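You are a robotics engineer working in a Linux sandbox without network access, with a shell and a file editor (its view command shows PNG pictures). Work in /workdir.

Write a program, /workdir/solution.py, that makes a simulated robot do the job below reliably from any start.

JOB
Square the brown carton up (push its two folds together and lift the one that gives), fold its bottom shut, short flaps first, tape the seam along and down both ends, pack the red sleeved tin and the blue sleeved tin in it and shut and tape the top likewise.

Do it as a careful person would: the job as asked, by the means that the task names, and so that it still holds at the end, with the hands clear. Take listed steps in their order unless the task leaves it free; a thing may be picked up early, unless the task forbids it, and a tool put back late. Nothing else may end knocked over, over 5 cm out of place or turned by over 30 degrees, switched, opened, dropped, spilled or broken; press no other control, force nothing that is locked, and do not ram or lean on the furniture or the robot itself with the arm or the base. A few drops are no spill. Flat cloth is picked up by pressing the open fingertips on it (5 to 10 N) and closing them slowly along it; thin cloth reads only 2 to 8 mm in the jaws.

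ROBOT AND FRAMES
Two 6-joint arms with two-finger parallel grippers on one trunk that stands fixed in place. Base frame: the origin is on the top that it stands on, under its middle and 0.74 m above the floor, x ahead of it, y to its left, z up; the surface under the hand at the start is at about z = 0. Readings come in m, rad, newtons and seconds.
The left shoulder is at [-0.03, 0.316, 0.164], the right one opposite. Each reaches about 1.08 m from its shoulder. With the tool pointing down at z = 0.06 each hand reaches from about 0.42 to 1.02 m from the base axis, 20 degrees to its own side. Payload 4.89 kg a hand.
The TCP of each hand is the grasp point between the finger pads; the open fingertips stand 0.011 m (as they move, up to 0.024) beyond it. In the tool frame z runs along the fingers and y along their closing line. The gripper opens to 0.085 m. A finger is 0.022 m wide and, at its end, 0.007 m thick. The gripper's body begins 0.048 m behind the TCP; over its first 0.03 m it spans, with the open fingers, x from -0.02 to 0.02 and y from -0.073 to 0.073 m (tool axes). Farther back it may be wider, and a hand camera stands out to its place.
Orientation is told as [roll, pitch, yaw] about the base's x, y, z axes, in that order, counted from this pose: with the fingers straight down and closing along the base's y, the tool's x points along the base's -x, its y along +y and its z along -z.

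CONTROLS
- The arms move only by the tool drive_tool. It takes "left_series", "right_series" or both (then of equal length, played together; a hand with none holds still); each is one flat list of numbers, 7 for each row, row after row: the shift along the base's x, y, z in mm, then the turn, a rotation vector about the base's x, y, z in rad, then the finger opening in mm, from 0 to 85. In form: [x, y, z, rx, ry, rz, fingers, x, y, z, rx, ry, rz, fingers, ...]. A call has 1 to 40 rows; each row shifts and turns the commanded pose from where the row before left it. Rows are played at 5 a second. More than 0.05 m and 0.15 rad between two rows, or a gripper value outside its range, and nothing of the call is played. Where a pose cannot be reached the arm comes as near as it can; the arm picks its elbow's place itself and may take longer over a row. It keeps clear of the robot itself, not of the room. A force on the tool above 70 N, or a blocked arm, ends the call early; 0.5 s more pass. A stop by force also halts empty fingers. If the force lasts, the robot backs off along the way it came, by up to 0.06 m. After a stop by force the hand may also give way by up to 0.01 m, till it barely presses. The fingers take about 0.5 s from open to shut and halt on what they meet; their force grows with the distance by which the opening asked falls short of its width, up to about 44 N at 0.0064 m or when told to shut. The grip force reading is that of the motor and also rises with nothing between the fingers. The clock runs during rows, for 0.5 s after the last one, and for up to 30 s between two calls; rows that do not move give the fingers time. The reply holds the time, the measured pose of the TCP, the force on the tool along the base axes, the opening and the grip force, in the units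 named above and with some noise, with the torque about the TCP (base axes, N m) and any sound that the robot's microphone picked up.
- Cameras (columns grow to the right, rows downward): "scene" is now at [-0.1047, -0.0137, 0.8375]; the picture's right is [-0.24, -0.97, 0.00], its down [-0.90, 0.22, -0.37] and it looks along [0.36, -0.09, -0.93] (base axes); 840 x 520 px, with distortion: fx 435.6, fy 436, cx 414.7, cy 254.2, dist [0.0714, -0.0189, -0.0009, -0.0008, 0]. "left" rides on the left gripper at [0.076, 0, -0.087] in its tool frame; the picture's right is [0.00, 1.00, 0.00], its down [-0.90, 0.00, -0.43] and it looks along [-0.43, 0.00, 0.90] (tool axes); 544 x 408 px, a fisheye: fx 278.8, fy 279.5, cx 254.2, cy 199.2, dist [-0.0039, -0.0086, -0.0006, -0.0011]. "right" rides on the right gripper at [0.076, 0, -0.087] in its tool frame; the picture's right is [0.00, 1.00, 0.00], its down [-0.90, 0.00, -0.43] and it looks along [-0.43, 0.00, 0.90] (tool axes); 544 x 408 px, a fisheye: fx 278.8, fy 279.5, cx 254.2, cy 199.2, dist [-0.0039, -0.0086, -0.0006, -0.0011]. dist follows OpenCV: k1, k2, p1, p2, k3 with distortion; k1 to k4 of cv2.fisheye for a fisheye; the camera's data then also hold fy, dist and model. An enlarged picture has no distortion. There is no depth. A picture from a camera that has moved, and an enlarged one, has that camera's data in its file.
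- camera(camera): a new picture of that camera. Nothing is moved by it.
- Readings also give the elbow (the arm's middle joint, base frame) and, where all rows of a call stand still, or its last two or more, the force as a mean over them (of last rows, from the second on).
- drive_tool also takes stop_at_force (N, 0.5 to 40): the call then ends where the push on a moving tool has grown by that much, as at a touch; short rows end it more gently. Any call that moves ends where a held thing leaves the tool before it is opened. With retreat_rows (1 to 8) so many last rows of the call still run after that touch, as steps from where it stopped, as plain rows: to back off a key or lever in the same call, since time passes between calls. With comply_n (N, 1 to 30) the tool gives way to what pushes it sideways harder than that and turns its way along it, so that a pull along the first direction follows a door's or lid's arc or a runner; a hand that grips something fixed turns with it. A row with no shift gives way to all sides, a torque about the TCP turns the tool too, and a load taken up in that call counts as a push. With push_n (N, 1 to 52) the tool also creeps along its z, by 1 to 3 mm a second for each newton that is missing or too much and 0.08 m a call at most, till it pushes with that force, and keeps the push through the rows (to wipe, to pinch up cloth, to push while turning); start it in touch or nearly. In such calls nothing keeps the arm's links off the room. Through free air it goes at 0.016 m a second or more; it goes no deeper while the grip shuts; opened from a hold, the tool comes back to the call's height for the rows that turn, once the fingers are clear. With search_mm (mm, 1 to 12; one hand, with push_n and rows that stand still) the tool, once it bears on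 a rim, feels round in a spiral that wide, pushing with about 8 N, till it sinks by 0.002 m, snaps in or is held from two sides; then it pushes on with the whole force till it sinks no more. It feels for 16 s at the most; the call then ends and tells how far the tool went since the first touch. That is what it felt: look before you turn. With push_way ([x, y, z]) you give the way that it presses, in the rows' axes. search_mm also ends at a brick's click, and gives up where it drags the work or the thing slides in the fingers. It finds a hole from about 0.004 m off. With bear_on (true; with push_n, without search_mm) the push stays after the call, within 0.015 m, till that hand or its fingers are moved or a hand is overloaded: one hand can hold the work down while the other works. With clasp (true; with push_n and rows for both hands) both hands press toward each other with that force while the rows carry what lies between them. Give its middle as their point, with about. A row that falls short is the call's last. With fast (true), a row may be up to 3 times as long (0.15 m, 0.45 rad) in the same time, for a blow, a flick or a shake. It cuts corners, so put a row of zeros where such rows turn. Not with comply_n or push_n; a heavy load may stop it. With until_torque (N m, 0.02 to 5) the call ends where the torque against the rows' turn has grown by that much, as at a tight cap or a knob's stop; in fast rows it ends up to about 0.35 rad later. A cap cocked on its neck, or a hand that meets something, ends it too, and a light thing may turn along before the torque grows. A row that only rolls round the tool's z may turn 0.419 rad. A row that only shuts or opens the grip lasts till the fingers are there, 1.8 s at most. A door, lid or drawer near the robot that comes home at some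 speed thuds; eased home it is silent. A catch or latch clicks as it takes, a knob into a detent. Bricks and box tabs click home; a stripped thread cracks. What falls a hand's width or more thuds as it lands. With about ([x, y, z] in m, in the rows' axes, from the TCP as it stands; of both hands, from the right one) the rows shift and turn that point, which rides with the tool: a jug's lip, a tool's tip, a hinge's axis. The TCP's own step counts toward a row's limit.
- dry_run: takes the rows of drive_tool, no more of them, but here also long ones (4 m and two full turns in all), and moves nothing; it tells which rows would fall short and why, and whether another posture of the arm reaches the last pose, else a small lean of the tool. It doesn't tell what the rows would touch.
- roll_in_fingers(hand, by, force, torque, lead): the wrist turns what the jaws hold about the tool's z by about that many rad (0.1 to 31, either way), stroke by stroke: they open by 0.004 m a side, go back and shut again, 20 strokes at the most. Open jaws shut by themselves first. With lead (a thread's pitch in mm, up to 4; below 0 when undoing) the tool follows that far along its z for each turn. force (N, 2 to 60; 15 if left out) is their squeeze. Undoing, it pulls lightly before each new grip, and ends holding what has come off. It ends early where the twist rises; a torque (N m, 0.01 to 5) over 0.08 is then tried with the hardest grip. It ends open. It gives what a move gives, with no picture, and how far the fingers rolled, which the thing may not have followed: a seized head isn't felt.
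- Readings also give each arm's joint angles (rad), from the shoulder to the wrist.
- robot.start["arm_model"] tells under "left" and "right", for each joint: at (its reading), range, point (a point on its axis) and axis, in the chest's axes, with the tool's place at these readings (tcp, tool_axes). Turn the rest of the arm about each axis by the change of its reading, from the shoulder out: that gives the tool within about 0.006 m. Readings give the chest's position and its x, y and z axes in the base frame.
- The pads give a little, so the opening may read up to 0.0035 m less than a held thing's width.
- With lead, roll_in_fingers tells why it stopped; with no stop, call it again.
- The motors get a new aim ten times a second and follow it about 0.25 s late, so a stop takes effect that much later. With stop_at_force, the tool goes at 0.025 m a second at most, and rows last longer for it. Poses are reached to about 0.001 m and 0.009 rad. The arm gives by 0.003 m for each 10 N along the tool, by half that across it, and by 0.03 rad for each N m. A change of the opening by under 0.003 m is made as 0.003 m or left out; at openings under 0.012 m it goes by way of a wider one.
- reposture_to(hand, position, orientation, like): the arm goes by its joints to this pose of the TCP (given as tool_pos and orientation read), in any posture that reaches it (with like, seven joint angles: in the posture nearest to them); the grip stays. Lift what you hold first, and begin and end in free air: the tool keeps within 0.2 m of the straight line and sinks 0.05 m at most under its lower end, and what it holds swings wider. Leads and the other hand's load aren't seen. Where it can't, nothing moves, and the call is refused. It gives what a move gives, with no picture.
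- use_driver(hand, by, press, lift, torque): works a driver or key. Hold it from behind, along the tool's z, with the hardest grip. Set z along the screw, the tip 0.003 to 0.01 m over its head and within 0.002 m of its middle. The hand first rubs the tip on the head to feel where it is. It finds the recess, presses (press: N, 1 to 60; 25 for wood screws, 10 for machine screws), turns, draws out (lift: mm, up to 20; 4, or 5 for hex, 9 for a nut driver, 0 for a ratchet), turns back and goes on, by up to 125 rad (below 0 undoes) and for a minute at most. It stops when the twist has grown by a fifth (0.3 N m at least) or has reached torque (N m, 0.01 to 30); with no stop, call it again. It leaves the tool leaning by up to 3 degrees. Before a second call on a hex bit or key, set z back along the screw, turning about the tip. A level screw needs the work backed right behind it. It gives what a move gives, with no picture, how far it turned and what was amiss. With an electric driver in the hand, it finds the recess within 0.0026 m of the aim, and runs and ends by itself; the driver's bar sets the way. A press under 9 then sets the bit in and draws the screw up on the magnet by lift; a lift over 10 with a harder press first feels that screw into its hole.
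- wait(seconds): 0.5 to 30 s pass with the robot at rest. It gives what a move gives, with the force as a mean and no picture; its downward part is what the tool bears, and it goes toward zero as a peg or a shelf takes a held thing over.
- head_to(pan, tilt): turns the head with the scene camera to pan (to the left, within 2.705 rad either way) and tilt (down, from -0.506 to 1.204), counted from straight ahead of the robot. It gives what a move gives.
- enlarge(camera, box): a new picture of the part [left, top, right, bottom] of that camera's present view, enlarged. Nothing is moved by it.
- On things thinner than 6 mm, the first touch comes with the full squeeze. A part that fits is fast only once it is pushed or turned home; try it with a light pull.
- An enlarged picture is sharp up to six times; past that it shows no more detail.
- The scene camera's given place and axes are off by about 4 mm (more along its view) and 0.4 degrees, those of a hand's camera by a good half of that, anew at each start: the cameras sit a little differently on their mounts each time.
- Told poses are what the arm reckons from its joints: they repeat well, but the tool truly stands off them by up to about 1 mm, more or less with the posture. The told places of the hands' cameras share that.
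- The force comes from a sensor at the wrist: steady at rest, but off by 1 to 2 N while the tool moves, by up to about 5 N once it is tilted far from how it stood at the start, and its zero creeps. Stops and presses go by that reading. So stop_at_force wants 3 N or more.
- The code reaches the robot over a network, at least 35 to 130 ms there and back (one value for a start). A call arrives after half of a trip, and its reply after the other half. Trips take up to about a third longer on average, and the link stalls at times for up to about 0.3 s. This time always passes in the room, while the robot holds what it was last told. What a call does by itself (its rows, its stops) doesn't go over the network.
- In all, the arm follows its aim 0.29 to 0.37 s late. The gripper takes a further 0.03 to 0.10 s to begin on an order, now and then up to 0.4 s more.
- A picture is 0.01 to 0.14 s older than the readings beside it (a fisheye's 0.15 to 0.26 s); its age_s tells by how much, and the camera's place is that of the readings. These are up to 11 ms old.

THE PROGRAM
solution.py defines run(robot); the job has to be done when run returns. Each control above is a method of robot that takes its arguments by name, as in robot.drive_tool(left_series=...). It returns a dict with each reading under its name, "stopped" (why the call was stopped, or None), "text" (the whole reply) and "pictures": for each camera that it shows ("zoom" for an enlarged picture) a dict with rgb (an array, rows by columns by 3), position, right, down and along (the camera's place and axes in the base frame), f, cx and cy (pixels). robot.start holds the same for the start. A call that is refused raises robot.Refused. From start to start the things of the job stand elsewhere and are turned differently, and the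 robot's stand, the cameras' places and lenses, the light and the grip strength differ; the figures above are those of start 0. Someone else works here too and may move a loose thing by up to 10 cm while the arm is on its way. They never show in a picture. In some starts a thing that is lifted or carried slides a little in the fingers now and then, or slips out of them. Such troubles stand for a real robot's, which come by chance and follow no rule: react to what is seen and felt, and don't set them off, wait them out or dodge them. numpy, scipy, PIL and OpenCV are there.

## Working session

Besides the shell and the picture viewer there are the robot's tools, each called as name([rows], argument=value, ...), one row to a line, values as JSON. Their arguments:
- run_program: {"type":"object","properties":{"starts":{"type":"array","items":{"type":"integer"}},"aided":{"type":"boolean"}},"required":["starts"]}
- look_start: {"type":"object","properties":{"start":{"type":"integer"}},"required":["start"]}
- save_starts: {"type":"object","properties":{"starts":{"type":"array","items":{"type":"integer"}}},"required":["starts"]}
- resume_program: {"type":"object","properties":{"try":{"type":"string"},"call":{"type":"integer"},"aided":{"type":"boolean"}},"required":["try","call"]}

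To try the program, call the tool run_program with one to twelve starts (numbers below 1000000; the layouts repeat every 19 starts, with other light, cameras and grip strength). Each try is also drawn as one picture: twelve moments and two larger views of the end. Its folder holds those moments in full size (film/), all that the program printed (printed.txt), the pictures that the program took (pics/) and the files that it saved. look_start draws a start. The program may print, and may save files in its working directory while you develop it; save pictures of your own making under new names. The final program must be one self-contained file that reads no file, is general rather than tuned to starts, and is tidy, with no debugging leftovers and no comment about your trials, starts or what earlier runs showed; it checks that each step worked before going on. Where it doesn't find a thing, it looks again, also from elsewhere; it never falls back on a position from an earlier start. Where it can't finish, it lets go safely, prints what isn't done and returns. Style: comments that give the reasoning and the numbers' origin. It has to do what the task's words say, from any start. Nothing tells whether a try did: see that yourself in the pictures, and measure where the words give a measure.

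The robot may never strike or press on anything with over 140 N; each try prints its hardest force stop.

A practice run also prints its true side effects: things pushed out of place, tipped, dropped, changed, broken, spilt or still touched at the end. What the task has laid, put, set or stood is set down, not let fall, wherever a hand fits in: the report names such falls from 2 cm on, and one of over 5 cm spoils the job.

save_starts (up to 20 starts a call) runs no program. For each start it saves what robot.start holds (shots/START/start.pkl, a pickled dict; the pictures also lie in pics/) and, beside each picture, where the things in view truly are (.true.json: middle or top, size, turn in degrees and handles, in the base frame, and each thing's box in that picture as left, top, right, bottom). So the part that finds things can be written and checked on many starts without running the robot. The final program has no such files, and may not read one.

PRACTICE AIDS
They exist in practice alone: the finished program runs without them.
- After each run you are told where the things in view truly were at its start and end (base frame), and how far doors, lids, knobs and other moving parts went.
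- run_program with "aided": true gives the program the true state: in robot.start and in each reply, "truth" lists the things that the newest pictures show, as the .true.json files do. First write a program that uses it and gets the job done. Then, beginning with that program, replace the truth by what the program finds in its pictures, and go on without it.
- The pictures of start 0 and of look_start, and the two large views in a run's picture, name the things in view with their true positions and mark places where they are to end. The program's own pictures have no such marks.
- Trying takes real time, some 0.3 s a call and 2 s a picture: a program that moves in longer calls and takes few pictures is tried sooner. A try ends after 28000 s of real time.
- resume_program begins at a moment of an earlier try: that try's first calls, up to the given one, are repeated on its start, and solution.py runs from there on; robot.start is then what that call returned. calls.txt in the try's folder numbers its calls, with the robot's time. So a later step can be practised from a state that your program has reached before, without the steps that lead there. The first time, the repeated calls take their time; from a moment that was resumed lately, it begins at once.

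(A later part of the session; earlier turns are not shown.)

```bash
cd /workdir && cat src/d_see.py
```

```text
# ---------------------------------------------------------------------------------------- pictures

# Colours are handled as logarithms of red, green and blue. Differences of these do not change with
# the light's strength or cast. Each vector below weighs them into one quality.
LIGHT = np.array([1, 1, 1]) / 3
RED = np.array([1, -1.7, 0.7])      # about 1 more on sleeve and gun than on wood, card or tape
BLUE = np.array([-1, 0, 1])         # about 1.5 more on the blue sleeve, 0.5 more on anything grey
CONTRAST = np.array([LIGHT, [3, -3, 0], [0, -3, 3]])   # hue counts thrice, as it varies little in wood


class Picture:
    """A camera's picture. The balls `hiding` mask the robot's own parts; `mount` is the camera's true pose in its told one."""

    def __init__(self, data, hiding, mount=np.eye(4)):
        camera = pose(data["position"], np.column_stack([data["right"], data["down"], data["along"]])) @ mount
        self.position, self.rotation = camera[:3, 3], camera[:3, :3]
        self.focal, self.centre = np.array([data["f"], data.get("fy", data["f"])]), np.array([data["cx"], data["cy"]])
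        self.model, self.distortion = data.get("model"), data.get("dist")
        self.image = np.dstack([np.log(data["rgb"].astype(np.float32) + 8), np.ones(data["rgb"].shape[:2], np.float32)])
        self.blurred = {}
        self.hide(hiding)

    def project(self, points):
        x, y, z = np.moveaxis(((points - self.position) @ self.rotation).astype(np.float32), -1, 0)
        if self.model == "fisheye":
            radius = np.hypot(x, y) + 1e-9
            angle = np.arctan2(radius, z)
            scale = angle * np.polyval([*self.distortion[3::-1], 1], angle ** 2) / radius
            x, y = x * scale, y * scale
        else:
            x, y = (np.clip(v / np.maximum(z, 0.01), -1.5, 1.5) for v in (x, y))
            if self.model:
                k1, k2, p1, p2, k3 = map(float, self.distortion)
                square = x * x + y * y
                scale = 1 + square * (k1 + square * (k2 + square * k3))
                x, y = (x * scale + 2 * p1 * x * y + p2 * (square + 2 * x * x),
                        y * scale + 2 * p2 * x * y + p1 * (square + 2 * y * y))
        return (np.stack([x, y], -1) * self.focal + self.centre).astype(np.float32)

    def hide(self, balls):
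        """Mark what lies behind these balls as not seen."""
        seen = self.image[..., 3].copy()
        for *centre, radius in balls:
            sight = centre - self.position
            if sight @ self.rotation[:, 2] > radius:
                across = axes(sight, self.rotation[:, 0])
                rim = [centre + radius * across @ [cos(angle), sin(angle), 0] for angle in range(0, 360, 30)]
                cv2.fillConvexPoly(seen, np.rint(self.project(np.array(rim))).astype(np.int32), 0)
        self.image, self.blurred = np.dstack([self.image[..., :3], seen]), {}

    def sample(self, points, blur):
        """The colours at these points, smoothed over `blur` metres there, and how far each is seen (0 to 1)."""
        pixels = self.project(points).reshape(-1, 2)
        sigma = max(0.5, round(2 * blur * self.focal[0] / norm(points.reshape(-1, 3)[0] - self.position)) / 2)
        if sigma not in self.blurred:
            self.blurred[sigma] = cv2.GaussianBlur(self.image, (0, 0), sigma)
        rows = np.resize(pixels, (len(pixels) // 1000 + 1, 1000, 2))   # remap takes no very long rows
        values = cv2.remap(self.blurred[sigma], rows, None, cv2.INTER_LINEAR).reshape(-1, 4)[:len(pixels)]
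        values = values.reshape(points.shape[:-1] + (4,))
        return values[..., :3], values[..., 3]


def step_of(colour, strength):
    """An edge with about this much more of a colour on its inside."""
    return lambda inside, on, outside: (inside - outside) @ colour / strength


def any_step(inside, on, outside):
    return norm((inside - outside) @ CONTRAST.T) / 0.3


def dark_line(strength):
    return lambda inside, on, outside: (np.minimum(inside @ LIGHT, outside @ LIGHT) - on @ LIGHT) / strength


def any_edge(*colours):
    return np.maximum(any_step(*colours), dark_line(0.3)(*colours))


PIECE = 4   # samples to a piece of an edge; they are averaged first, which evens out wood grain and noise
UNSEEN = 0.33   # what a piece out of sight scores: more than a missing one, less than one that is met


def straight(a, b, outward, pieces):
    """An edge from a to b as sample points, and the direction across it."""
    share = ((np.arange(pieces * PIECE) + 0.5) / (pieces * PIECE)).reshape(pieces, PIECE, 1)
    points = np.array(a) * (1 - share) + np.array(b) * share
    return points, outward + 0 * points


def circle(middle, radius, pieces):
    angles = np.linspace(0, 360, pieces * PIECE, endpoint=False).reshape(pieces, PIECE, 1)
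    outward = X * cos(angles) + Y * sin(angles)
    return middle + radius * outward, outward


def joined(*edges):
    return tuple(np.concatenate(part) for part in zip(*edges))


class Outline:
    """The edges by which a thing is known, in groups that each have their own look."""

    def __init__(self, *groups):
        self.groups, self.pieces = groups, sum(len(points) for _, (points, _) in groups)

    def score(self, picture, frames, width, groups=None):
        """How well the edges are met (0 to 1) at each of the poses, probing `width` metres to either side."""
        total, count = np.zeros(len(frames)), 0
        for look, (points, outward) in self.groups[:groups]:
            probes = np.stack([points - width * outward, points, points + width * outward])
            for first in range(0, len(frames), 2000):
                colours, seen = picture.sample(apply(frames[first:first + 2000], probes.reshape(-1, 3)), width / 2)
                strength = np.maximum(look(*np.moveaxis(colours.reshape(-1, *probes.shape).mean(3), 1, 0)), 0)
                is_seen = seen.reshape(-1, *probes.shape[:3]).min((1, 3)) > 0.95
                total[first:first + 2000] += np.where(is_seen, strength / (strength + 0.4), UNSEEN).sum(1)
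            count += len(points)
        return total / count

    def refine(self, picture, frame, width, reach=(0, 0), plane=np.eye(4)):
        """The best pose near one, moving along a plane, and its score. First all within `reach` (metres, degrees) are tried."""
        size = max(norm(points[..., :2]).max() for _, (points, _) in self.groups)
        finest = max(0.0015, 1.6 * norm(frame[:3, 3] - picture.position) / picture.focal[0])   # some pixels wide

        def best_of(shifts, turns, probe):
            steps = np.array(list(product(shifts, shifts, turns)))
            frames = plane @ shifted(inverse(plane) @ frame, steps)
            scores = self.score(picture, frames, probe) - 1e-4 * norm(steps / (np.abs(steps).max(0) + 1e-9))
            return frames[scores.argmax()], scores.max(), not steps[scores.argmax()].any()

        frame = best_of(sweep(-reach[0], reach[0], width), sweep(-reach[1], reach[1], np.degrees(width / size)), width)[0]
        for probe in np.geomspace(width, finest / 4, 6):
            for _ in range(6):
                steps = np.array([-0.4, 0, 0.4]) * probe
                frame, score, stays = best_of(steps, np.degrees(steps / size), max(probe, finest))
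                if stays:
                    break
        return frame, score

    def search(self, picture, points, pivots, yaws, width):
        """The best pose, and its score, of all that have one of the thing's `pivots` at one of the points."""
        if not len(points):
            return None, 0
        frames = np.array([placed(np.array(pivot), 0 * Z, turn(Z, yaw)) for pivot, yaw in product(pivots, yaws)])
        frames = np.repeat(frames[None], len(points), 0)
        frames[..., :3, 3] += points[:, None]
        frames = frames.reshape(-1, 4, 4)
        frames = frames[np.argsort(-self.score(picture, frames, width, groups=1))[:3000]]
        frames, found = frames[np.argsort(-self.score(picture, frames, width))], []
        while len(frames) and len(found) < 4:
            found.append(self.refine(picture, frames[0], width))
            frames = frames[np.abs(frames - frames[0]).max((1, 2)) > 0.06]
        return max(found, key=lambda result: result[1])


def tin_outline(colour):
    """The sleeve is 71 mm long. Of each side's upper and lower edge, one borders the colour, whichever way it is seen."""
    length, width, height, sleeve = *TIN[:2], 2 * TIN[2], 0.0355
    return Outline(
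        (step_of(colour, 1), joined(*[straight([s * sleeve, -width, height], [s * sleeve, width, height], s * X, 3) for s in (1, -1)])),
        (step_of(colour, 1), joined(*[straight([-sleeve, s * width, z], [sleeve, s * width, z], s * Y, 3) for s in (1, -1) for z in (0, height)])),
        (any_step, joined(*[straight([s * length, -width, height], [s * length, width, height], s * X, 2) for s in (1, -1)],
                          *[straight([e * sleeve, s * width, height], [e * length, s * width, height], s * Y, 1) for s in (1, -1) for e in (1, -1)])))


HUB = np.array([0.033, 0.0095, 0.054])
SLIT = np.array([0.052, 0.0875, 0.01])   # the middle of one slit between the flat carton's upper flaps


def gun_outline():
    """The red hub and handle, the roll's rim and the roller's black end."""
    return Outline(
        (step_of(RED, 0.7), circle(HUB, 0.037, 10)),
        (step_of(RED, 0.7), joined(*[straight([-0.148, HANDLE_LINE + s * 0.0105, z], [-0.035, HANDLE_LINE + s * 0.0105, z], s * Y, 4)
                                     for s in (1, -1) for z in (0.014, 0.044)],
                                   *[straight([x, HANDLE_LINE - 0.007, 0.042], [x, HANDLE_LINE + 0.007, 0.042], s * X, 2)
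                                     for x, s in ((-0.153, -1), (-0.025, 1))])),
        (any_step, circle(HUB, 0.053, 10)),
        (step_of(-LIGHT, 0.7), circle(ROLLER * (X + Y) + Z * HUB[2], ROLLER_RADIUS, 4)))


def carton_outline():
    """The flat carton's slits, rim and creases. The slits lie off its middle, which tells the two folds apart."""
    rim, crease, left, right = FLAT_HALF_WIDTH + 0.001, INNER[2], FIXED_FOLD + 0.003, GIVING_FOLD
    return Outline(
        (dark_line(0.4), joined(*[straight([SLIT[0], s * (crease + 0.003), SLIT[2]], [SLIT[0], s * (rim - 0.003), SLIT[2]], X, 3) for s in (1, -1)])),
        (any_step, joined(*[straight([left, s * rim, 0.007], [SLIT[0], s * rim, 0.011], s * Y, 4) for s in (1, -1)],
                          *[straight([SLIT[0], s * rim, 0.013], [right, s * rim, 0.012], s * Y, 5) for s in (1, -1)],
                          straight([left, -rim, 0.007], [left, rim, 0.007], -X, 7), straight([right, -rim, 0.012], [right, rim, 0.012], X, 7))),
        (dark_line(0.05), joined(*[straight([left, s * crease, 0.008], [right, s * crease, 0.014], Y, 4) for s in (1, -1)])))


def box_outline(box, picture):
    """The box's edges that its own walls and flaps do not hide in a picture."""
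    plates, edges = box.plates()
    points, along = joined(*[straight(a, b, b - a, round(norm(b - a) / 0.035)) for a, b in edges])
    sight = unit(apply(inverse(box.frame), picture.position) - points)
    hidden = np.zeros(len(points), bool)
    for corner, *sides in plates:
        normal = np.cross(*sides)
        distance = (corner - points) @ normal / (sight @ normal + 1e-12)
        shares = (points + distance[..., None] * sight - corner) @ np.transpose([side / (side @ side) for side in sides])
        hidden |= ((distance > 0.008) & (np.abs(shares - 0.5) < 0.495).all(-1)).any(1)
    return Outline((any_edge, (points[~hidden], unit(np.cross(along, sight))[~hidden])))


def fit_box(picture, box, reach=(0, 0)):
    """The box at the best pose within `reach` (metres, degrees) of where it is thought to be, and its score."""
    for width in max(0.006, reach[0] / 14), 0.003:   # what it hides of itself changes as it is moved
        frame, score = box_outline(box, picture).refine(picture, box.frame, width, reach)
        box, reach = box.but(frame=frame), (0, 0)
    return box, score


def best_fit(picture, shapes, *reach):
    return max((fit_box(picture, shape, *reach) for shape in shapes), key=lambda result: result[1])


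def find_box(picture, shapes):
    """The best of the shapes that the box may have, and its score. Unless one shows plainly in place, 12 cm around are searched."""
    near = best_fit(picture, shapes, (0.018, 7))
    far = near if near[1] > BOX_PLAIN else best_fit(picture, shapes, (0.12, 35))
    return far if far[1] > near[1] + 0.05 else near


def best_shape(picture, shape_at, expected, angles):
    """The shape at that angle which meets most edges. It takes a whole piece more to overrule what is expected."""
    def merit(angle):
        box = shape_at(angle)
        outline = box_outline(box, picture)
        return (outline.score(picture, box.frame[None], 0.003)[0] - 0.5) * outline.pieces - np.clip(abs(angle - expected) / 12, 0, 1) ** 2

    return shape_at(max(angles, key=merit))


def fit_shape(picture, box):
    """The lying box with its walls, or the standing one with its upper flaps, at the angles that they show."""
    if not box.upper_end and not box.shut:
        return best_shape(picture, lambda angle: box.but(angle=angle), box.angle, box.angle + sweep(-8, 8, 1))
    for k in (2, 3, 0, 1) if box.upper_end and box.upper_end not in box.flat_ends else ():
        if k > 1 or max(box.folded[2:]) < 30:   # folded long flaps hide the short ones
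            box = best_shape(picture, lambda angle: box.but(folded=box.folded[:k] + (angle,) + box.folded[k + 1:]), box.folded[k], range(-15, 79, 3))
    return box


def shows_tape(picture, box, *stretches):
    """Whether tape lies all along these stretches of the standing box: the seam (0) and the end walls (-1, 1)."""
    for end in stretches:
        if end:
            line = [[end * OUTER[0], 0, box.top() - depth] for depth in sweep(0.008, 0.04, 0.004)]
        else:
            line = [[along, 0, box.top()] for along in sweep(-0.09, 0.09, 0.01)]
        colours, seen = picture.sample(apply(box.ground(), np.array(line) + np.array([[0 * Y], [0.045 * Y], [-0.045 * Y]])), 0.002)
        bare = (colours[1:].mean(0) - colours[0]) @ BLUE < 0.2   # the card beside it is bluer by about 0.5
        if (bare & (seen.min(0) > 0.95)).mean() > 0.25:
            return False
    return True


# The leaflets are A3 sheets on stands that lean back. Their frame is at the middle of the lower edge.
LEAFLET_HALF_WIDTH, LEAFLET_LENGTH, LEAFLET_SLOPE = 0.21, 0.297, X * sin(27) + Z * cos(27)


def leaflet_outline():
    foot = Y * LEAFLET_HALF_WIDTH
    return Outline(
        (step_of(LIGHT + BLUE, 0.8), straight(-foot, foot, -X, 8)),
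        (step_of(LIGHT + BLUE, 0.8), joined(*[straight(s * foot, s * foot + 0.12 * LEAFLET_SLOPE, s * Y, 3) for s in (1, -1)])))


def leaflet_block(place):
    """The sheet with 2 cm behind it."""
    return place @ pose(0 * Z, axes(LEAFLET_SLOPE, X)) @ pose([0.01, 0, LEAFLET_LENGTH / 2]), np.array([0.01, LEAFLET_HALF_WIDTH, LEAFLET_LENGTH / 2])


OUTLINES = {"gun": gun_outline(), "red tin": tin_outline(RED), "blue tin": tin_outline(BLUE / 1.5), "carton": carton_outline()}
MAP_POINTS = np.insert(MAP_LOW + MAP_STEP * np.moveaxis(np.indices(MAP_SHAPE), 0, -1), 2, 0, -1)


def table_colour(colours, seen):
    """The wood's colour: the median of all that is brownish within the arms' reach."""
    return np.median(colours[(seen > 0.95) & (colours @ BLUE < -0.2) & (norm(MAP_POINTS - [0.3, -0.1, 0]) < 0.6)], 0)


def find(picture, name, near=None):
    """The best pose for a loose thing anywhere in a picture, or within 20 cm of a pose, and its score."""
    outline = OUTLINES[name]
    height = {"gun": HUB[2], "carton": SLIT[2]}.get(name, 2 * TIN[2])
    points = MAP_POINTS + height * Z
    colours, seen = picture.sample(points, 0.001)
    if name == "carton":   # a slit is much darker than the plain brown card on both sides of it
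        closed = cv2.morphologyEx(colours, cv2.MORPH_CLOSE, np.ones((3, 3)))
        plain = cv2.morphologyEx(closed, cv2.MORPH_GRADIENT, np.ones((7, 7))).max(-1) < 0.3
        clue = (closed - colours) @ LIGHT * plain * (norm((closed - table_colour(colours, seen)) @ CONTRAST.T) < 0.6)
        pivots, yaws, width, least = (SLIT, SLIT * [1, -1, 1]), range(0, 360, 2), 0.005, 0.1
    else:
        clue = cv2.blur((colours - table_colour(colours, seen)) @ (BLUE / 1.5 if name == "blue tin" else RED) * seen, (7, 7))
        pivots, yaws = ([HUB], range(0, 360, 5)) if name == "gun" else ([height * Z], range(0, 180, 10))
        width, least = 0.006, 0.35
    possible = (seen > 0.95) & (points[..., 0] < 0.62) & (near is None or norm(MAP_POINTS - near[:3, 3]) < 0.2)
    clue = np.where(possible, clue, 0).ravel()
    order = np.argsort(-clue)[:400]
    return outline.search(picture, points.reshape(-1, 3)[order[clue[order] > least]], pivots, yaws, width)


def without_gun(picture, name, places):
    """The gun's red hub can pass for the red tin, so it is masked for that."""
    if name != "red tin" or "gun" not in places:
        return picture
    picture = copy(picture)
    picture.hide([[*apply(places["gun"], HUB), 0.04]])
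    return picture


def find_again(picture, name, places):
    """The place and score of a loose thing that is probably where it was, but may have been moved."""
    picture, old = without_gun(picture, name, places), places[name]
    near = OUTLINES[name].refine(picture, old, 0.004, (0.012, 5))
    far = near if near[1] > PLAIN else find(picture, name, old)
    place, score = far if far[1] > max(near[1], FOUND) + 0.03 else near
    return place @ on_table(0, 0, 180 * (name in TINS and place[:3, 0] @ old[:3, 0] < 0)), score


def find_leaflets(picture):
    outline, found = leaflet_outline(), []
    points = MAP_POINTS[(MAP_POINTS[..., 0] > 0.3) & (MAP_POINTS[..., 0] < 0.62)].reshape(-1, MAP_SHAPE[1], 3)[:, ::3].reshape(-1, 3)
    for _ in range(2):
        place, score = outline.search(picture, points, [0 * Z], range(-16, 17, 4), 0.006)
        found += [place] * int(score > FOUND)
        points = points[np.abs(points[:, 1] - place[1, 3]) > 2 * LEAFLET_HALF_WIDTH]
    return found


def strange_cells(picture, places):
    """The map cells that show anything but bare table and the loose things at these places, and those seen at all."""
    colours, seen = picture.sample(MAP_POINTS, 0.002)
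    difference = colours - table_colour(colours, seen)
    # Shadows change the wood's lightness softly and its hue hardly; things differ in hue or have sharp edges.
    sharp = cv2.morphologyEx((colours @ LIGHT).astype(np.float32), cv2.MORPH_GRADIENT, np.ones((3, 3)))
    # The gun's handle, which is off the table, casts a sharp and reddish one, though.
    shaded = np.min([block_distance(MAP_POINTS, *block) for block in blocks_of("gun", places["gun"])], 0) < 0.06
    strange = ((np.abs(difference @ BLUE) > 0.25) | (difference @ RED > 0.25) | (sharp > 0.4)) & (seen > 0.95) & ~shaded
    shown = picture.project(MAP_POINTS)
    for name, place in places.items():
        for frame, half in blocks_of(name, place):
            hull = cv2.convexHull(picture.project(apply(frame, np.array(list(product((1, -1), repeat=3))) * (half + [0.014, 0.014, 0]))))
            covered = np.zeros(picture.image.shape[:2], np.uint8)
            cv2.fillConvexPoly(covered, np.rint(hull).astype(np.int32), 1)
            strange &= cv2.remap(covered, shown, None, cv2.INTER_NEAREST) == 0
    return strange, seen > 0.95


def clutter_map(pictures, places):
    """Each map cell's distance from anything but bare table and the loose things."""
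    strange, seen = np.any([strange_cells(picture, places) for picture in pictures], 0)
    strange = cv2.morphologyEx(strange.astype(np.uint8), cv2.MORPH_OPEN, np.ones((2, 2)))
    _, labels, stats, _ = cv2.connectedComponentsWithStats(strange)
    strange = (stats[:, cv2.CC_STAT_AREA] > 12)[labels] & (labels > 0)   # smaller specks are knots in the wood
    strange = cv2.morphologyEx(strange.astype(np.uint8), cv2.MORPH_CLOSE, np.ones((7, 7))) > 0   # wooden parts look like table
    nearest = distance_transform_edt(~seen, return_distances=False, return_indices=True)
    return distance_transform_edt(~strange[tuple(nearest)]) * MAP_STEP   # what is hidden is taken to be like its surroundings


POST_BALLS = np.array([[*a + (b - a) * share, radius] for a, b, radius in zip(POST_FROM, POST_TO, POST_RADII)
                       for share in sweep(0, 0.6, 0.03)])   # its top is out of the scene camera's view
# The caps' outlines from the head, with the arms folded back, measured at a height of 0.22 m.
CAPS, CAP_RADII = np.array([[0.0574, 0.4147, 0.22], [0.0574, -0.4167, 0.22]]), np.array([0.059, 0.0535, 0])
FOUND, PLAIN = 0.42, 0.52           # a loose thing's outline scores about 0.55 on it, and below 0.42 elsewhere
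BOX_FOUND, BOX_PLAIN = 0.5, 0.64    # the box's scores about 0.7, and up to 0.57 where only some edges are met
HEAD_PANS, HEAD_TILT = (-0.15, -0.7, 0.4), 1.2   # the first looks at the table between the arms


class Eyes:
    """Takes pictures and finds the things in them."""

    def __init__(self, cell):
        self.cell, self.robot = cell, cell.robot
        self.mount = np.eye(4)   # the scene camera's true pose in its told one
        self.pan = self.overview = None

    def clear_view(self, pan=HEAD_PANS[0]):
        self.cell.fold_back(*self.cell.arms)
        if pan != self.pan:
            self.robot.head_to(pan=pan, tilt=HEAD_TILT)
            self.pan = pan

    def scene_picture(self, data):
        return Picture(data, np.vstack([POST_BALLS, *[arm.balls() + [0, 0, 0, 0.012] for arm in self.cell.arms]]), self.mount)

    def glance(self):
        """A picture past the arms, wherever they are."""
        return self.scene_picture(self.robot.camera(camera="scene")["pictures"]["scene"])

    def look(self, pan=HEAD_PANS[0]):
        self.clear_view(pan)
        return self.glance()

    def calibrate(self):
        """Correct the scene camera by the blue caps on the arms' bases; untold, it is off by 1 cm on the table."""
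        self.clear_view()
        picture = self.overview = Picture(self.robot.camera(camera="scene")["pictures"]["scene"], NO_LOAD)
        points, outward = circle(0 * Z, 1, 16)
        outline = Outline((any_step, (points * CAP_RADII, outward)))
        caps = [outline.refine(picture, pose(cap), 0.004, (0.024, 0)) for cap in CAPS]
        if min(score for _, score in caps) > FOUND:
            true, shown = ((np.array(points) - picture.position) @ picture.rotation for points in (CAPS, [cap[:3, 3] for cap, _ in caps]))
            # The least turn and shift, weighed by their told spreads, that bring both caps within half a millimetre.
            error = least_squares(lambda error: [*np.cross(unit(Rotation.from_rotvec(error[:3]).apply(shown)), true - error[3:]).ravel() / 0.0005,
                                                 *error / [0.007, 0.007, 0.007, 0.004, 0.004, 0.008]], np.zeros(6)).x
            self.mount = pose(error[3:], Rotation.from_rotvec(error[:3]).as_matrix())

    def close_up(self, middle, radius):
        """An enlarged part of the scene camera's view."""
        self.clear_view()
        whole = self.overview
        centre, half = whole.project(middle), radius * whole.focal[0] / norm(middle - whole.position)
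        size = whole.image.shape[1::-1]
        box = np.clip([centre - half, centre + half], 0, size).ravel()
        return self.scene_picture(self.robot.enlarge(camera="scene", box=[int(edge) for edge in box])["pictures"]["zoom"])

    def hand_picture(self, arm):
        self.cell.wait(0.5)   # its pictures are up to 0.26 s old
        fingers = [[*apply(arm.tool, [0, side * (arm.width / 2 + out), along]), radius] for side in (1, -1)
                   for out, along, radius in ((0.004, 0.01, 0.014), (0.008, -0.008, 0.016), (0.016, -0.03, 0.022), (-0.02, -0.068, 0.025))]
        hiding = np.vstack([fingers, POST_BALLS, self.cell.other(arm).balls()])
        return Picture(self.robot.camera(camera=arm.side)["pictures"][arm.side], hiding)

    def views(self):
        """Pictures of the table from ever other places."""
        for pan in HEAD_PANS:
            yield self.look(pan)
        for arm, x, y in ((self.cell.right, 0.4, -0.45), (self.cell.right, 0.3, -0.7), (self.cell.left, 0.35, 0.05)):
            with suppress(Trouble):
                self.cell.travel(arm, pose([x, y, 0.36], TOOL_DOWN))
                yield self.hand_picture(arm)

    def find_things(self, names, known):
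        """The places of loose things, and the pictures that it took. `known` are the places of others."""
        places, pictures = {}, []
        for picture in self.views():
            pictures.append(picture)
            for name in sorted(set(names) - set(places), key=lambda name: name != "gun"):
                place, score = find(without_gun(picture, name, {**known, **places}), name)
                if score > FOUND:
                    places[name] = place
            if len(places) == len(names):
                return places, pictures
        raise Trouble("could not find the " + " and the ".join(sorted(set(names) - set(places))))

    def survey(self):
        """Find the loose things, and note all else on the bench as things to keep clear of."""
        cell = self.cell
        # Until the bench has been seen, the hands keep above the leaflets' height and go no farther ahead.
        cell.drive({arm: [raised(arm.aim, max(0, 0.42 - arm.aim[2, 3]))] for arm in cell.arms})
        cell.blocks["bench"] = [(pose([0.75, 0, 0]), np.array([0.5, 2, 0.3])),
                                (pose(X * (max(arm.tool[0, 3] for arm in cell.arms) + 0.25)), np.array([0.1, 2, 2]))]
        self.calibrate()
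        places, pictures = self.find_things(list(OUTLINES), {})
        pictures = [picture for picture in pictures if picture.model != "fisheye"]
        leaflets = [place for picture in pictures for place in find_leaflets(picture)]
        cell.clutter = clutter_map(pictures, places)
        if leaflets:   # their stands are 17 cm deep, so the wall is no nearer than that behind them
            wall = pose(X * (max(place[0, 3] for place in leaflets) + 0.27)), np.array([0.1, 2, 2])
            cell.blocks["bench"] = [wall, *map(leaflet_block, leaflets)]
        return places

    def loose_thing(self, name, places, arm):
        """Where a thing is that a hand is lined up on; someone may have moved it meanwhile."""
        place, score = find_again(self.hand_picture(arm), name, places)
        if score < FOUND:
            raise Trouble(f"the {name} is not where it was")
        return places[name] if is_near(place, places[name], 0.007, 3.5) else place   # that is within this camera's own error

    def grip_on_gun(self, arm, grip):
        """The tool's pose in the frame of the gun that it holds, which may have pivoted and slid between the pads."""
        picture, pads = self.hand_picture(arm), pose(arm.tool[:3, 3], axes(arm.tool[:3, 1], arm.tool[:3, 0]))
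        near, far = (OUTLINES["gun"].refine(picture, arm.tool @ inverse(grip), 0.003, reach, pads) for reach in ((0.003, 4), (0.024, 16)))
        gun, score = far if far[1] > near[1] + 0.04 else near
        if score < FOUND:
            raise Trouble("the gun does not show in the fingers")
        return inverse(gun) @ arm.tool

    def flat_carton(self, place):
        """Where exactly the flat carton is, which was seen at this place."""
        return OUTLINES["carton"].refine(self.close_up(apply(place, FLAT_MIDDLE * X), 0.26), place, 0.004, (0.008, 2))[0]

    def box(self, picture, shapes):
        """Where the box is and what shape it has, from this picture or else from others; and a close-up of it."""
        for picture in chain([picture], self.views()):
            box, score = find_box(picture, shapes)
            if score > BOX_FOUND:
                picture = self.close_up(box.frame[:3, 3], 0.22)
                # Card against card shows little, so it takes the close-up to tell which flaps are folded.
                box = best_fit(picture, [box.but(folded=folded) for folded in {shape.folded for shape in shapes}])[0]
                return fit_box(picture, fit_shape(picture, box))[0], picture
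        raise Trouble("could not find the box")

    def tins_in(self, box, arm):
        """The tins whose sleeves show on the floor of the box, to a hand above it."""
        points = footprint(-INNER[0] + 0.01, INNER[0] - 0.01, INNER[1] - 0.01, 0.004)[:, :3] + Z * 2 * TIN[2]
        colours, seen = self.hand_picture(arm).sample(apply(box.ground(), points), 0.002)
        colours = colours[seen > 0.95] - np.median(colours[seen > 0.95], 0)
        # A sleeve's top is a sixth of that area; a third of one will do.
        return {name for name, colour in zip(TINS, (RED, BLUE / 1.5)) if (colours @ colour > 0.5).sum() > len(points) / 18}
```

run_program(starts=[32,43,33,57], aided=true)

```text
start 32: the program ran to its end; ended at 919 s after 362 calls; force stops 0; side effects: none; picture: runs/058_start32/film.png
truly, at the start (base frame, m): brown carton middle [0.281, -0.216, 0.002], turned -113.0 degrees; red sleeved tin middle [0.181, 0.02, 0.021], turned -172.0 degrees; brown carton inside top [0.24, -0.199, 0.079], turned -113.0 degrees; blue sleeved tin middle [0.428, 0.068, 0.021], turned 66.0 degrees; round pie tin middle [0.565, 0.055, 0.023], turned -90.0 degrees; leaflet middle [0.522, -0.263, 0.133], turned -98.0 degrees; round pie tin middle [0.57, 0.18, 0.023], turned -90.0 degrees; brown carton back top flap middle [0.305, -0.389, 0.011], turned to 0.0 degrees (shut 90.0, open 0.0); round pie tin middle [0.57, -0.65, 0.023], turned -90.0 degrees; brown carton front top flap middle [0.363, -0.251, 0.002], turned to 0.0 degrees (shut 90.0, open 0.0); end handle middle [0.375, 0.157, 0.009], turned -90.0 degrees; brown carton left top flap middle [0.369, -0.226, 0.008], turned to 0.0 degrees (shut 90.0, open 0.0); brown carton back wall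 middle [0.223, -0.355, 0.011], turned to 178.0 degrees (shut 90.0, open 0.0); red tape gun middle [0.189, -0.587, 0.029], turned -9.0 degrees; end handle middle [0.375, 0.232, 0.009], turned -90.0 degrees; thumb nut middle [0.274, 0.145, 0.018], turned -90.0 degrees
truly, at the end (base frame, m): brown carton middle [0.224, -0.008, 0.103], turned -66.0 degrees; red sleeved tin middle [-0.039, 0.22, 0.021], turned 135.0 degrees; brown carton inside top [0.215, -0.096, 0.107], turned -66.0 degrees; blue sleeved tin middle [0.041, 0.136, 0.021], turned -90.0 degrees; brown carton left wall middle [0.254, -0.074, 0.205], turned to 87.5 degrees (shut 90.0, open 0.0)
truly, parts that move: brown carton back top flap turns from 90 (shut) to 0 (open) degrees: 0 at the start, -0.4 to 1.8 on the way, 0.5 at the end; brown carton front top flap turns from 90 (shut) to 0 (open) degrees: 0 at the start, -0.3 to 1.7 on the way, 0.8 at the end; brown carton left top flap turns from 90 (shut) to 0 (open) degrees: 0 at the start, 0 to 0.1 on the way, 0 at the end; brown carton back wall turns from 90 (shut) to 0 (open) degrees: 178 at the start, 45.1 to 178 on the way, 92.5 at the end; brown carton left bottom flap turns from 90 (shut) to 0 (open) degrees: 0 at the start, 0 to 117.7 on the way, 89.8 at the end; brown carton front bottom flap turns from 90 (shut) to 0 (open) degrees: 0 at the start, -0.5 to 90.3 on the way, 90.1 at the end; brown carton left wall turns from 90 (shut) to 0 (open) degrees: 2 at the start, 2 to 134.9 on the way, 87.5 at the end; brown carton back bottom flap turns from 90 (shut) to 0 (open) degrees: 0 at the start, -0.6 to 90.3 on the way, 89.9 at the end
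Letting go and looking again: the gun has slid in the fingers.
GAVE UP in 7 turn the box over : it did not work in 5 tries [('accomplish', 2183)]
steps 5@125 6@154 7@254 real 1046

start 43: the program ran to its end; ended at 249 s after 104 calls; force stops 0; side effects: none; picture: runs/058_start43/film.png
truly, at the start (base frame, m): brown carton middle [0.309, -0.267, 0.002], turned -92.0 degrees; red sleeved tin middle [0.299, -0.048, 0.021], turned 4.0 degrees; brown carton inside top [0.265, -0.265, 0.079], turned -92.0 degrees; blue sleeved tin middle [0.429, 0.0, 0.021], turned -70.0 degrees; round pie tin middle [0.615, 0.005, 0.023], turned -90.0 degrees; round pie tin middle [0.62, 0.13, 0.023], turned -90.0 degrees; round pie tin middle [0.62, -0.7, 0.023], turned -90.0 degrees; red tape gun middle [0.229, -0.578, 0.029], turned -5.0 degrees; end handle middle [0.425, 0.107, 0.009], turned -90.0 degrees; leaflet middle [0.532, -0.359, 0.133], turned -91.0 degrees; brown carton right top flap middle [0.387, -0.445, 0.004], turned to -0.0 degrees (shut 90.0, open 0.0); brown carton back top flap middle [0.392, -0.42, 0.011], turned to 0.0 degrees (shut 90.0, open 0.0); end handle middle [0.425, 0.182, 0.009], turned -90.0 degrees; thumb nut middle [0.324, 0.095, 0.018], turned -90.0 degrees; tack pin middle [0.324, 0.15, 0.025], turned -90.0 degrees; brown carton back wall middle [0.303, -0.417, 0.011], turned to 178.0 degrees (shut 90.0, open 0.0)
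truly, at the end (base frame, m): brown carton middle [0.287, -0.053, 0.002], turned -91.0 degrees; red sleeved tin middle [-0.016, 0.134, 0.021], turned -45.0 degrees; brown carton inside top [0.243, -0.052, 0.079], turned -91.0 degrees; blue sleeved tin middle [0.099, 0.12, 0.021], turned -45.0 degrees; brown carton back wall middle [0.286, -0.125, 0.137], turned to 118.8 degrees (shut 90.0, open 0.0)
truly, parts that move: brown carton right top flap turns from 90 (shut) to 0 (open) degrees: -0 at the start, -0 to -0 on the way, -0 at the end; brown carton back top flap turns from 90 (shut) to 0 (open) degrees: 0 at the start, 0 to 0 on the way, 0 at the end; brown carton back wall turns from 90 (shut) to 0 (open) degrees: 178 at the start, 64.6 to 178 on the way, 118.8 at the end; brown carton left wall turns from 90 (shut) to 0 (open) degrees: 2 at the start, 2 to 115.4 on the way, 61.2 at the end; brown carton left bottom flap turns from 90 (shut) to 0 (open) degrees: 0 at the start, -4.7 to 0 on the way, -1.4 at the end; brown carton left top flap turns from 90 (shut) to 0 (open) degrees: 0 at the start, 0 to 1.5 on the way, 1.2 at the end; brown carton front bottom flap turns from 90 (shut) to 0 (open) degrees: 0 at the start, 0 to 4.6 on the way, 1.1 at the end; brown carton front top flap turns from 90 (shut) to 0 (open) degrees: 0 at the start, 0 to 0.1 on the way, 0.1 at the end
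Letting go and looking again: the fingers missed the red tin.
Letting go and looking again: the arms have no room to work on the carton together.
Letting go and looking again: the arms have no room to work on the carton together.
Letting go and looking again: the arms have no room to work on the carton together.
Letting go and looking again: the arms have no room to work on the carton together.
GAVE UP in 2 square the carton : it did not work in 5 tries [('accomplish', 2183)]
steps 0@0 1@6 2@6 real 255

start 33: the program ran to its end; ended at 136 s after 73 calls; force stops 0; side effects: none; picture: runs/058_start33/film.png
truly, at the start (base frame, m): brown carton middle [0.166, -0.209, 0.002], turned -86.0 degrees; red sleeved tin middle [0.147, 0.007, 0.021], turned -118.0 degrees; brown carton inside top [0.122, -0.213, 0.079], turned -86.0 degrees; blue sleeved tin middle [0.435, 0.021, 0.021], turned 115.0 degrees; round pie tin middle [0.565, 0.055, 0.023], turned -90.0 degrees; leaflet middle [0.519, -0.265, 0.133], turned -87.0 degrees; end handle middle [0.375, 0.157, 0.009], turned -90.0 degrees; round pie tin middle [0.57, 0.18, 0.023], turned -90.0 degrees; thumb nut middle [0.274, 0.145, 0.018], turned -90.0 degrees; brown carton left top flap middle [0.249, -0.178, 0.008], turned to 0.0 degrees (shut 90.0, open 0.0); end handle middle [0.375, 0.232, 0.009], turned -90.0 degrees; brown carton front top flap middle [0.255, -0.203, 0.002], turned to 0.0 degrees (shut 90.0, open 0.0); tack pin middle [0.274, 0.2, 0.025], turned -90.0 degrees; red tape gun middle [0.216, -0.574, 0.029], turned -10.0 degrees; thumb nut middle [0.231, 0.145, 0.018], turned -90.0 degrees; brown carton back top flap middle [0.266, -0.352, 0.011], turned to 0.0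 degrees (shut 90.0, open 0.0)
truly, at the end (base frame, m): brown carton middle [0.225, -0.061, 0.002], turned -79.0 degrees; red sleeved tin middle [-0.039, 0.217, 0.021], turned 135.0 degrees; brown carton inside top [0.182, -0.07, 0.079], turned -79.0 degrees; blue sleeved tin middle [0.044, 0.135, 0.021], turned 90.0 degrees
truly, parts that move: brown carton left top flap turns from 90 (shut) to 0 (open) degrees: 0 at the start, 0 to 0 on the way, 0 at the end; brown carton front top flap turns from 90 (shut) to 0 (open) degrees: 0 at the start, 0 to 0.1 on the way, 0.1 at the end; brown carton back top flap turns from 90 (shut) to 0 (open) degrees: 0 at the start, 0 to 0 on the way, 0 at the end; brown carton left wall turns from 90 (shut) to 0 (open) degrees: 2 at the start, 2 to 2 on the way, 2 at the end; brown carton left bottom flap turns from 90 (shut) to 0 (open) degrees: 0 at the start, 0 to 0.3 on the way, 0.3 at the end; brown carton front bottom flap turns from 90 (shut) to 0 (open) degrees: 0 at the start, 0 to 0.1 on the way, 0.1 at the end; brown carton back wall turns from 90 (shut) to 0 (open) degrees: 178 at the start, 178 to 178 on the way, 178 at the end; brown carton back bottom flap turns from 90 (shut) to 0 (open) degrees: 0 at the start, 0 to 0 on the way, 0 at the end
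Letting go and looking again: the arms have no room to work on the carton together.
Letting go and looking again: the arms have no room to work on the carton together.
Letting go and looking again: the arms have no room to work on the carton together.
Letting go and looking again: the arms have no room to work on the carton together.
Letting go and looking again: the arms have no room to work on the carton together.
GAVE UP in 2 square the carton : it did not work in 5 tries [('accomplish', 2183)]
steps 0@0 1@6 2@6 real 152

start 57: the program ran to its end; ended at 509 s after 216 calls; force stops 3, the hardest at 88 N; side effects: none; picture: runs/058_start57/film.png
truly, at the start (base frame, m): brown carton middle [0.188, -0.232, 0.002], turned -116.0 degrees; red sleeved tin middle [0.139, 0.017, 0.021], turned -73.0 degrees; brown carton inside top [0.148, -0.212, 0.079], turned -116.0 degrees; blue sleeved tin middle [0.326, 0.025, 0.021], turned -56.0 degrees; round pie tin middle [0.565, 0.055, 0.023], turned -90.0 degrees; round pie tin middle [0.57, -0.65, 0.023], turned -90.0 degrees; leaflet middle [0.551, -0.326, 0.133], turned -90.0 degrees; red tape gun middle [0.21, -0.597, 0.029], turned -13.0 degrees; brown carton left top flap middle [0.276, -0.247, 0.008], turned to 0.0 degrees (shut 90.0, open 0.0); end handle middle [0.375, 0.157, 0.009], turned -90.0 degrees; brown carton front top flap middle [0.268, -0.271, 0.002], turned to 0.0 degrees (shut 90.0, open 0.0); round pie tin middle [0.57, 0.18, 0.023], turned -90.0 degrees; brown carton left wall middle [0.199, -0.209, 0.008], turned to 2.0 degrees (shut 90.0, open 0.0); thumb nut middle [0.274, 0.145, 0.018], turned -90.0 degrees; thumb nut middle [0.231, 0.145, 0.018], turned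 -90.0 degrees; brown carton back top flap middle [0.202, -0.405, 0.011], turned to 0.0 degrees (shut 90.0, open 0.0)
truly, at the end (base frame, m): brown carton middle [0.315, 0.125, 0.129], turned -144.0 degrees; red sleeved tin middle [-0.039, 0.206, 0.021], turned 135.0 degrees; brown carton inside top [0.36, 0.063, 0.172], turned -144.0 degrees; blue sleeved tin middle [0.066, 0.122, 0.021], turned 45.0 degrees; brown carton right bottom flap middle [0.279, 0.003, 0.213], turned to 1.0 degrees (shut 90.0, open 0.0); brown carton front bottom flap middle [0.315, 0.125, 0.218], turned to -1.3 degrees (shut 90.0, open 0.0); brown carton right wall middle [0.278, 0.003, 0.128], turned to 90.2 degrees (shut 90.0, open 0.0); brown carton back bottom flap middle [0.403, 0.004, 0.215], turned to 7.4 degrees (shut 90.0, open 0.0); thumb nut middle [0.145, 0.145, 0.018], turned -90.0 degrees; thumb nut middle [0.188, 0.145, 0.018], turned -90.0 degrees; brown carton right top flap middle [0.277, 0.005, 0.043], turned to 0.0 degrees (shut 90.0, open 0.0); thumb nut middle [0.231, 0.145, 0.018], turned -90.0 degrees; tack pin middle [0.145, 0.2, 0.025], turned -90.0 degrees; tack pin middle [0.188, 0.2, 0.025], turned -90.0 degrees; tack pin middle [0.231, 0.2, 0.025], turned -90.0 degrees; brown carton left bottom flap middle [0.443, 0.122, 0.213], turned to -0.4 degrees (shut 90.0, open 0.0)
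truly, parts that move: brown carton left top flap turns from 90 (shut) to 0 (open) degrees: 0 at the start, 0 to 0.1 on the way, 0 at the end; brown carton front top flap turns from 90 (shut) to 0 (open) degrees: 0 at the start, 0 to 1.4 on the way, 0.5 at the end; brown carton left wall turns from 90 (shut) to 0 (open) degrees: 2 at the start, 2 to 134.9 on the way, 90.1 at the end; brown carton back top flap turns from 90 (shut) to 0 (open) degrees: 0 at the start, 0 to 1.4 on the way, 1.1 at the end; brown carton left bottom flap turns from 90 (shut) to 0 (open) degrees: 0 at the start, -4 to 2.4 on the way, -0.4 at the end; brown carton front bottom flap turns from 90 (shut) to 0 (open) degrees: 0 at the start, -1.8 to 5.4 on the way, -1.3 at the end; brown carton back wall turns from 90 (shut) to 0 (open) degrees: 178 at the start, 45.1 to 178 on the way, 89.8 at the end; brown carton back bottom flap turns from 90 (shut) to 0 (open) degrees: 0 at the start, 0 to 26.2 on the way, 7.4 at the end
Letting go and looking again: the box is not where it was.
Letting go and looking again: a move was stopped (stopped in row 11 (right hand): the force on the tool passed its limit at 83 N (the readings are from after the stop); the commanded pose is now the measured one).
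Letting go and looking again: a move was stopped (stopped in row 11 (right hand): the force on the tool passed its limit at 88 N (the readings are from after the stop); the commanded pose is now the measured one).
Letting go and looking again: no room to move the box.
Letting go and looking again: no room to move the box.
Letting go and looking again: no room to move the box.
Letting go and looking again: no room to move the box.
Letting go and looking again: a move was stopped (stopped in row 14 (right hand): the force on the tool passed its limit at 83 N (the readings are from after the stop); the commanded pose is now the measured one).
Letting go and looking again: the box is not where it was.
Letting go and looking again: the left arm's goal is not free.
Letting go and looking again: the left arm's goal is not free.
Letting go and looking again: the left arm's goal is not free.
Letting go and looking again: the left arm's goal is not free.
GAVE UP in 4 fold the bottom's short flaps : the mishaps do not end [('accomplish', 2185), ('attempt', 2196)]
steps 2@6 3@74 4@98 real 513
```

```bash
cd /workdir; for r in 058_start33 058_start43; do echo == $r; grep -E '^(STEP|  )' runs/$r/log.txt | grep -vE 'roller|  find (gun|red|blue|carton)' | cut -c1-200 | head -70; done
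```

```text
== 058_start33
STEP 0 survey real 0
STEP 1 plan real 14
  !!TROUBLE ('no spot to pass the gun from hand to hand',) choose_sites:1886 handing_over:1433
  sites W (320 -18 55.0) T (234 -80 25.0) 1 S (221 -60 -76.0) 0.08 gun (180 -200 135.0)
STEP 2 square the carton real 40
  rooms [13]
  again blue tin (434 22 25.6) 0.49 was (434 20 24.6) true (435 21 -155.0)
  rooms [21]
  again carton (162 -211 -84.4) 0.47 was (161 -210 -84.6) true (166 -209 -86.0)
  carton (161 -210 -84.7) true (166 -209 -86.0)
  rooms [45]
  again carton (164 -207 -84.1) 0.43 was (161 -210 -84.7) true (166 -209 -86.0)
  again carton (224 -59 -78.8) 0.47 was (221 -60 -76.0) true (225 -61 -79.0)
  carton (224 -60 -78.8) true (225 -61 -79.0)
  !!TROUBLE ('the arms have no room to work on the carton together',) square:1958 choose_pair:470
  again carton (224 -60 -79.0) 0.48 was (224 -60 -78.8) true (225 -61 -79.0)
  again carton (222 -60 -78.5) 0.46 was (224 -60 -78.8) true (225 -61 -79.0)
  carton (224 -60 -78.7) true (225 -61 -79.0)
  !!TROUBLE ('the arms have no room to work on the carton together',) square:1958 choose_pair:470
  again carton (221 -60 -78.4) 0.45 was (224 -60 -78.7) true (225 -61 -79.0)
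  again carton (224 -59 -79.1) 0.47 was (224 -60 -78.7) true (225 -61 -79.0)
  carton (223 -60 -78.8) true (225 -61 -79.0)
  !!TROUBLE ('the arms have no room to work on the carton together',) square:1958 choose_pair:470
  again carton (221 -60 -78.5) 0.47 was (223 -60 -78.8) true (225 -61 -79.0)
  again carton (222 -60 -78.6) 0.46 was (223 -60 -78.8) true (225 -61 -79.0)
  carton (220 -61 -78.7) true (225 -61 -79.0)
  !!TROUBLE ('the arms have no room to work on the carton together',) square:1958 choose_pair:470
  again carton (222 -60 -78.5) 0.47 was (220 -61 -78.7) true (225 -61 -79.0)
  again carton (221 -60 -78.5) 0.46 was (220 -61 -78.7) true (225 -61 -79.0)
  carton (223 -60 -78.8) true (225 -61 -79.0)
  !!TROUBLE ('the arms have no room to work on the carton together',) square:1958 choose_pair:470
  again carton (222 -60 -78.3) 0.47 was (223 -60 -78.8) true (225 -61 -79.0)
  again carton (224 -60 -79.2) 0.47 was (223 -60 -78.8) true (225 -61 -79.0)
  carton (223 -60 -78.8) true (225 -61 -79.0)
  !!TROUBLE ('it did not work in 5 tries',) 
== 058_start43
STEP 0 survey real 0
STEP 1 plan real 15
  !!TROUBLE ('no spot to pass the gun from hand to hand',) choose_sites:1886 handing_over:1433
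  sites W (365 -74 55.0) T (282 -80 25.0) 1 S (289 -180 -90.0) 0 gun (180 -200 135.0)
STEP 2 square the carton real 46
  rooms [32]
  rooms [25]
  !!TROUBLE ('the fingers missed the red tin',) park_tins:1846 pick:1810
  carton (310 -267 -92.5) true (309 -267 -92.0)
  again red tin (202 -31 110.7) 0.55 was (302 -48 93.1) true (202 -30 110.0)
  rooms [21]
  !!TROUBLE ("a move was stopped (stopped in row 5 (left hand): the force on the tool changed by as much as was asked; the commanded pose now lies on the row's line, as far along as the tool got)",) p
  carton (311 -267 -92.5) true (309 -267 -92.0)
  rooms [50]
  again carton (296 -184 -91.9) 0.54 was (289 -180 -90.0) true (293 -184 -92.0)
  carton (295 -184 -91.6) true (293 -184 -92.0)
  rooms [12, 12]
  again carton (298 -176 -90.3) 0.38 was (295 -184 -91.6) true (293 -184 -92.0)
  find_box (286 -51 -91.7) up0 [0, 0, 0, 0] a60 err(-1 2 -0.7) 0.67
  find_box (286 -51 -91.7) up0 [0, 0, 0, 0] a60 err(-1 2 -0.7) 0.67
  BOX (284 -50 -91.7) up0 [0, 0, 0, 0] a60 err(-3 3 -0.7) bw=119
  !!TROUBLE ('the arms have no room to work on the carton together',) square:1958 choose_pair:470
  find_box (286 -51 -91.8) up0 [0, 0, 0, 0] a60 err(-1 2 -0.8) 0.67
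  find_box (285 -51 -91.7) up0 [0, 0, 0, 0] a60 err(-2 2 -0.7) 0.67
  BOX (283 -49 -91.6) up0 [0, 0, 0, 0] a60 err(-4 4 -0.6) bw=119
  !!TROUBLE ('the arms have no room to work on the carton together',) square:1958 choose_pair:470
  find_box (286 -51 -91.7) up0 [0, 0, 0, 0] a60 err(-1 2 -0.7) 0.67
  find_box (284 -51 -90.3) up0 [0, 0, 0, 0] a60 err(-3 2 0.7) 0.66
  BOX (282 -49 -91.9) up0 [0, 0, 0, 0] a60 err(-5 4 -0.9) bw=119
  !!TROUBLE ('the arms have no room to work on the carton together',) square:1958 choose_pair:470
  find_box (286 -51 -91.6) up0 [0, 0, 0, 0] a60 err(-1 2 -0.6) 0.67
  find_box (283 -51 -90.9) up0 [0, 0, 0, 0] a60 err(-4 2 0.1) 0.66
  BOX (282 -49 -91.8) up0 [0, 0, 0, 0] a60 err(-5 4 -0.8) bw=119
  !!TROUBLE ('the arms have no room to work on the carton together',) square:1958 choose_pair:470
  find_box (286 -51 -91.8) up0 [0, 0, 0, 0] a60 err(-1 2 -0.8) 0.67
  find_box (286 -51 -91.7) up0 [0, 0, 0, 0] a60 err(-1 2 -0.7) 0.67
  BOX (283 -49 -91.7) up0 [0, 0, 0, 0] a60 err(-4 4 -0.7) bw=119
  !!TROUBLE ('it did not work in 5 tries',) 
```

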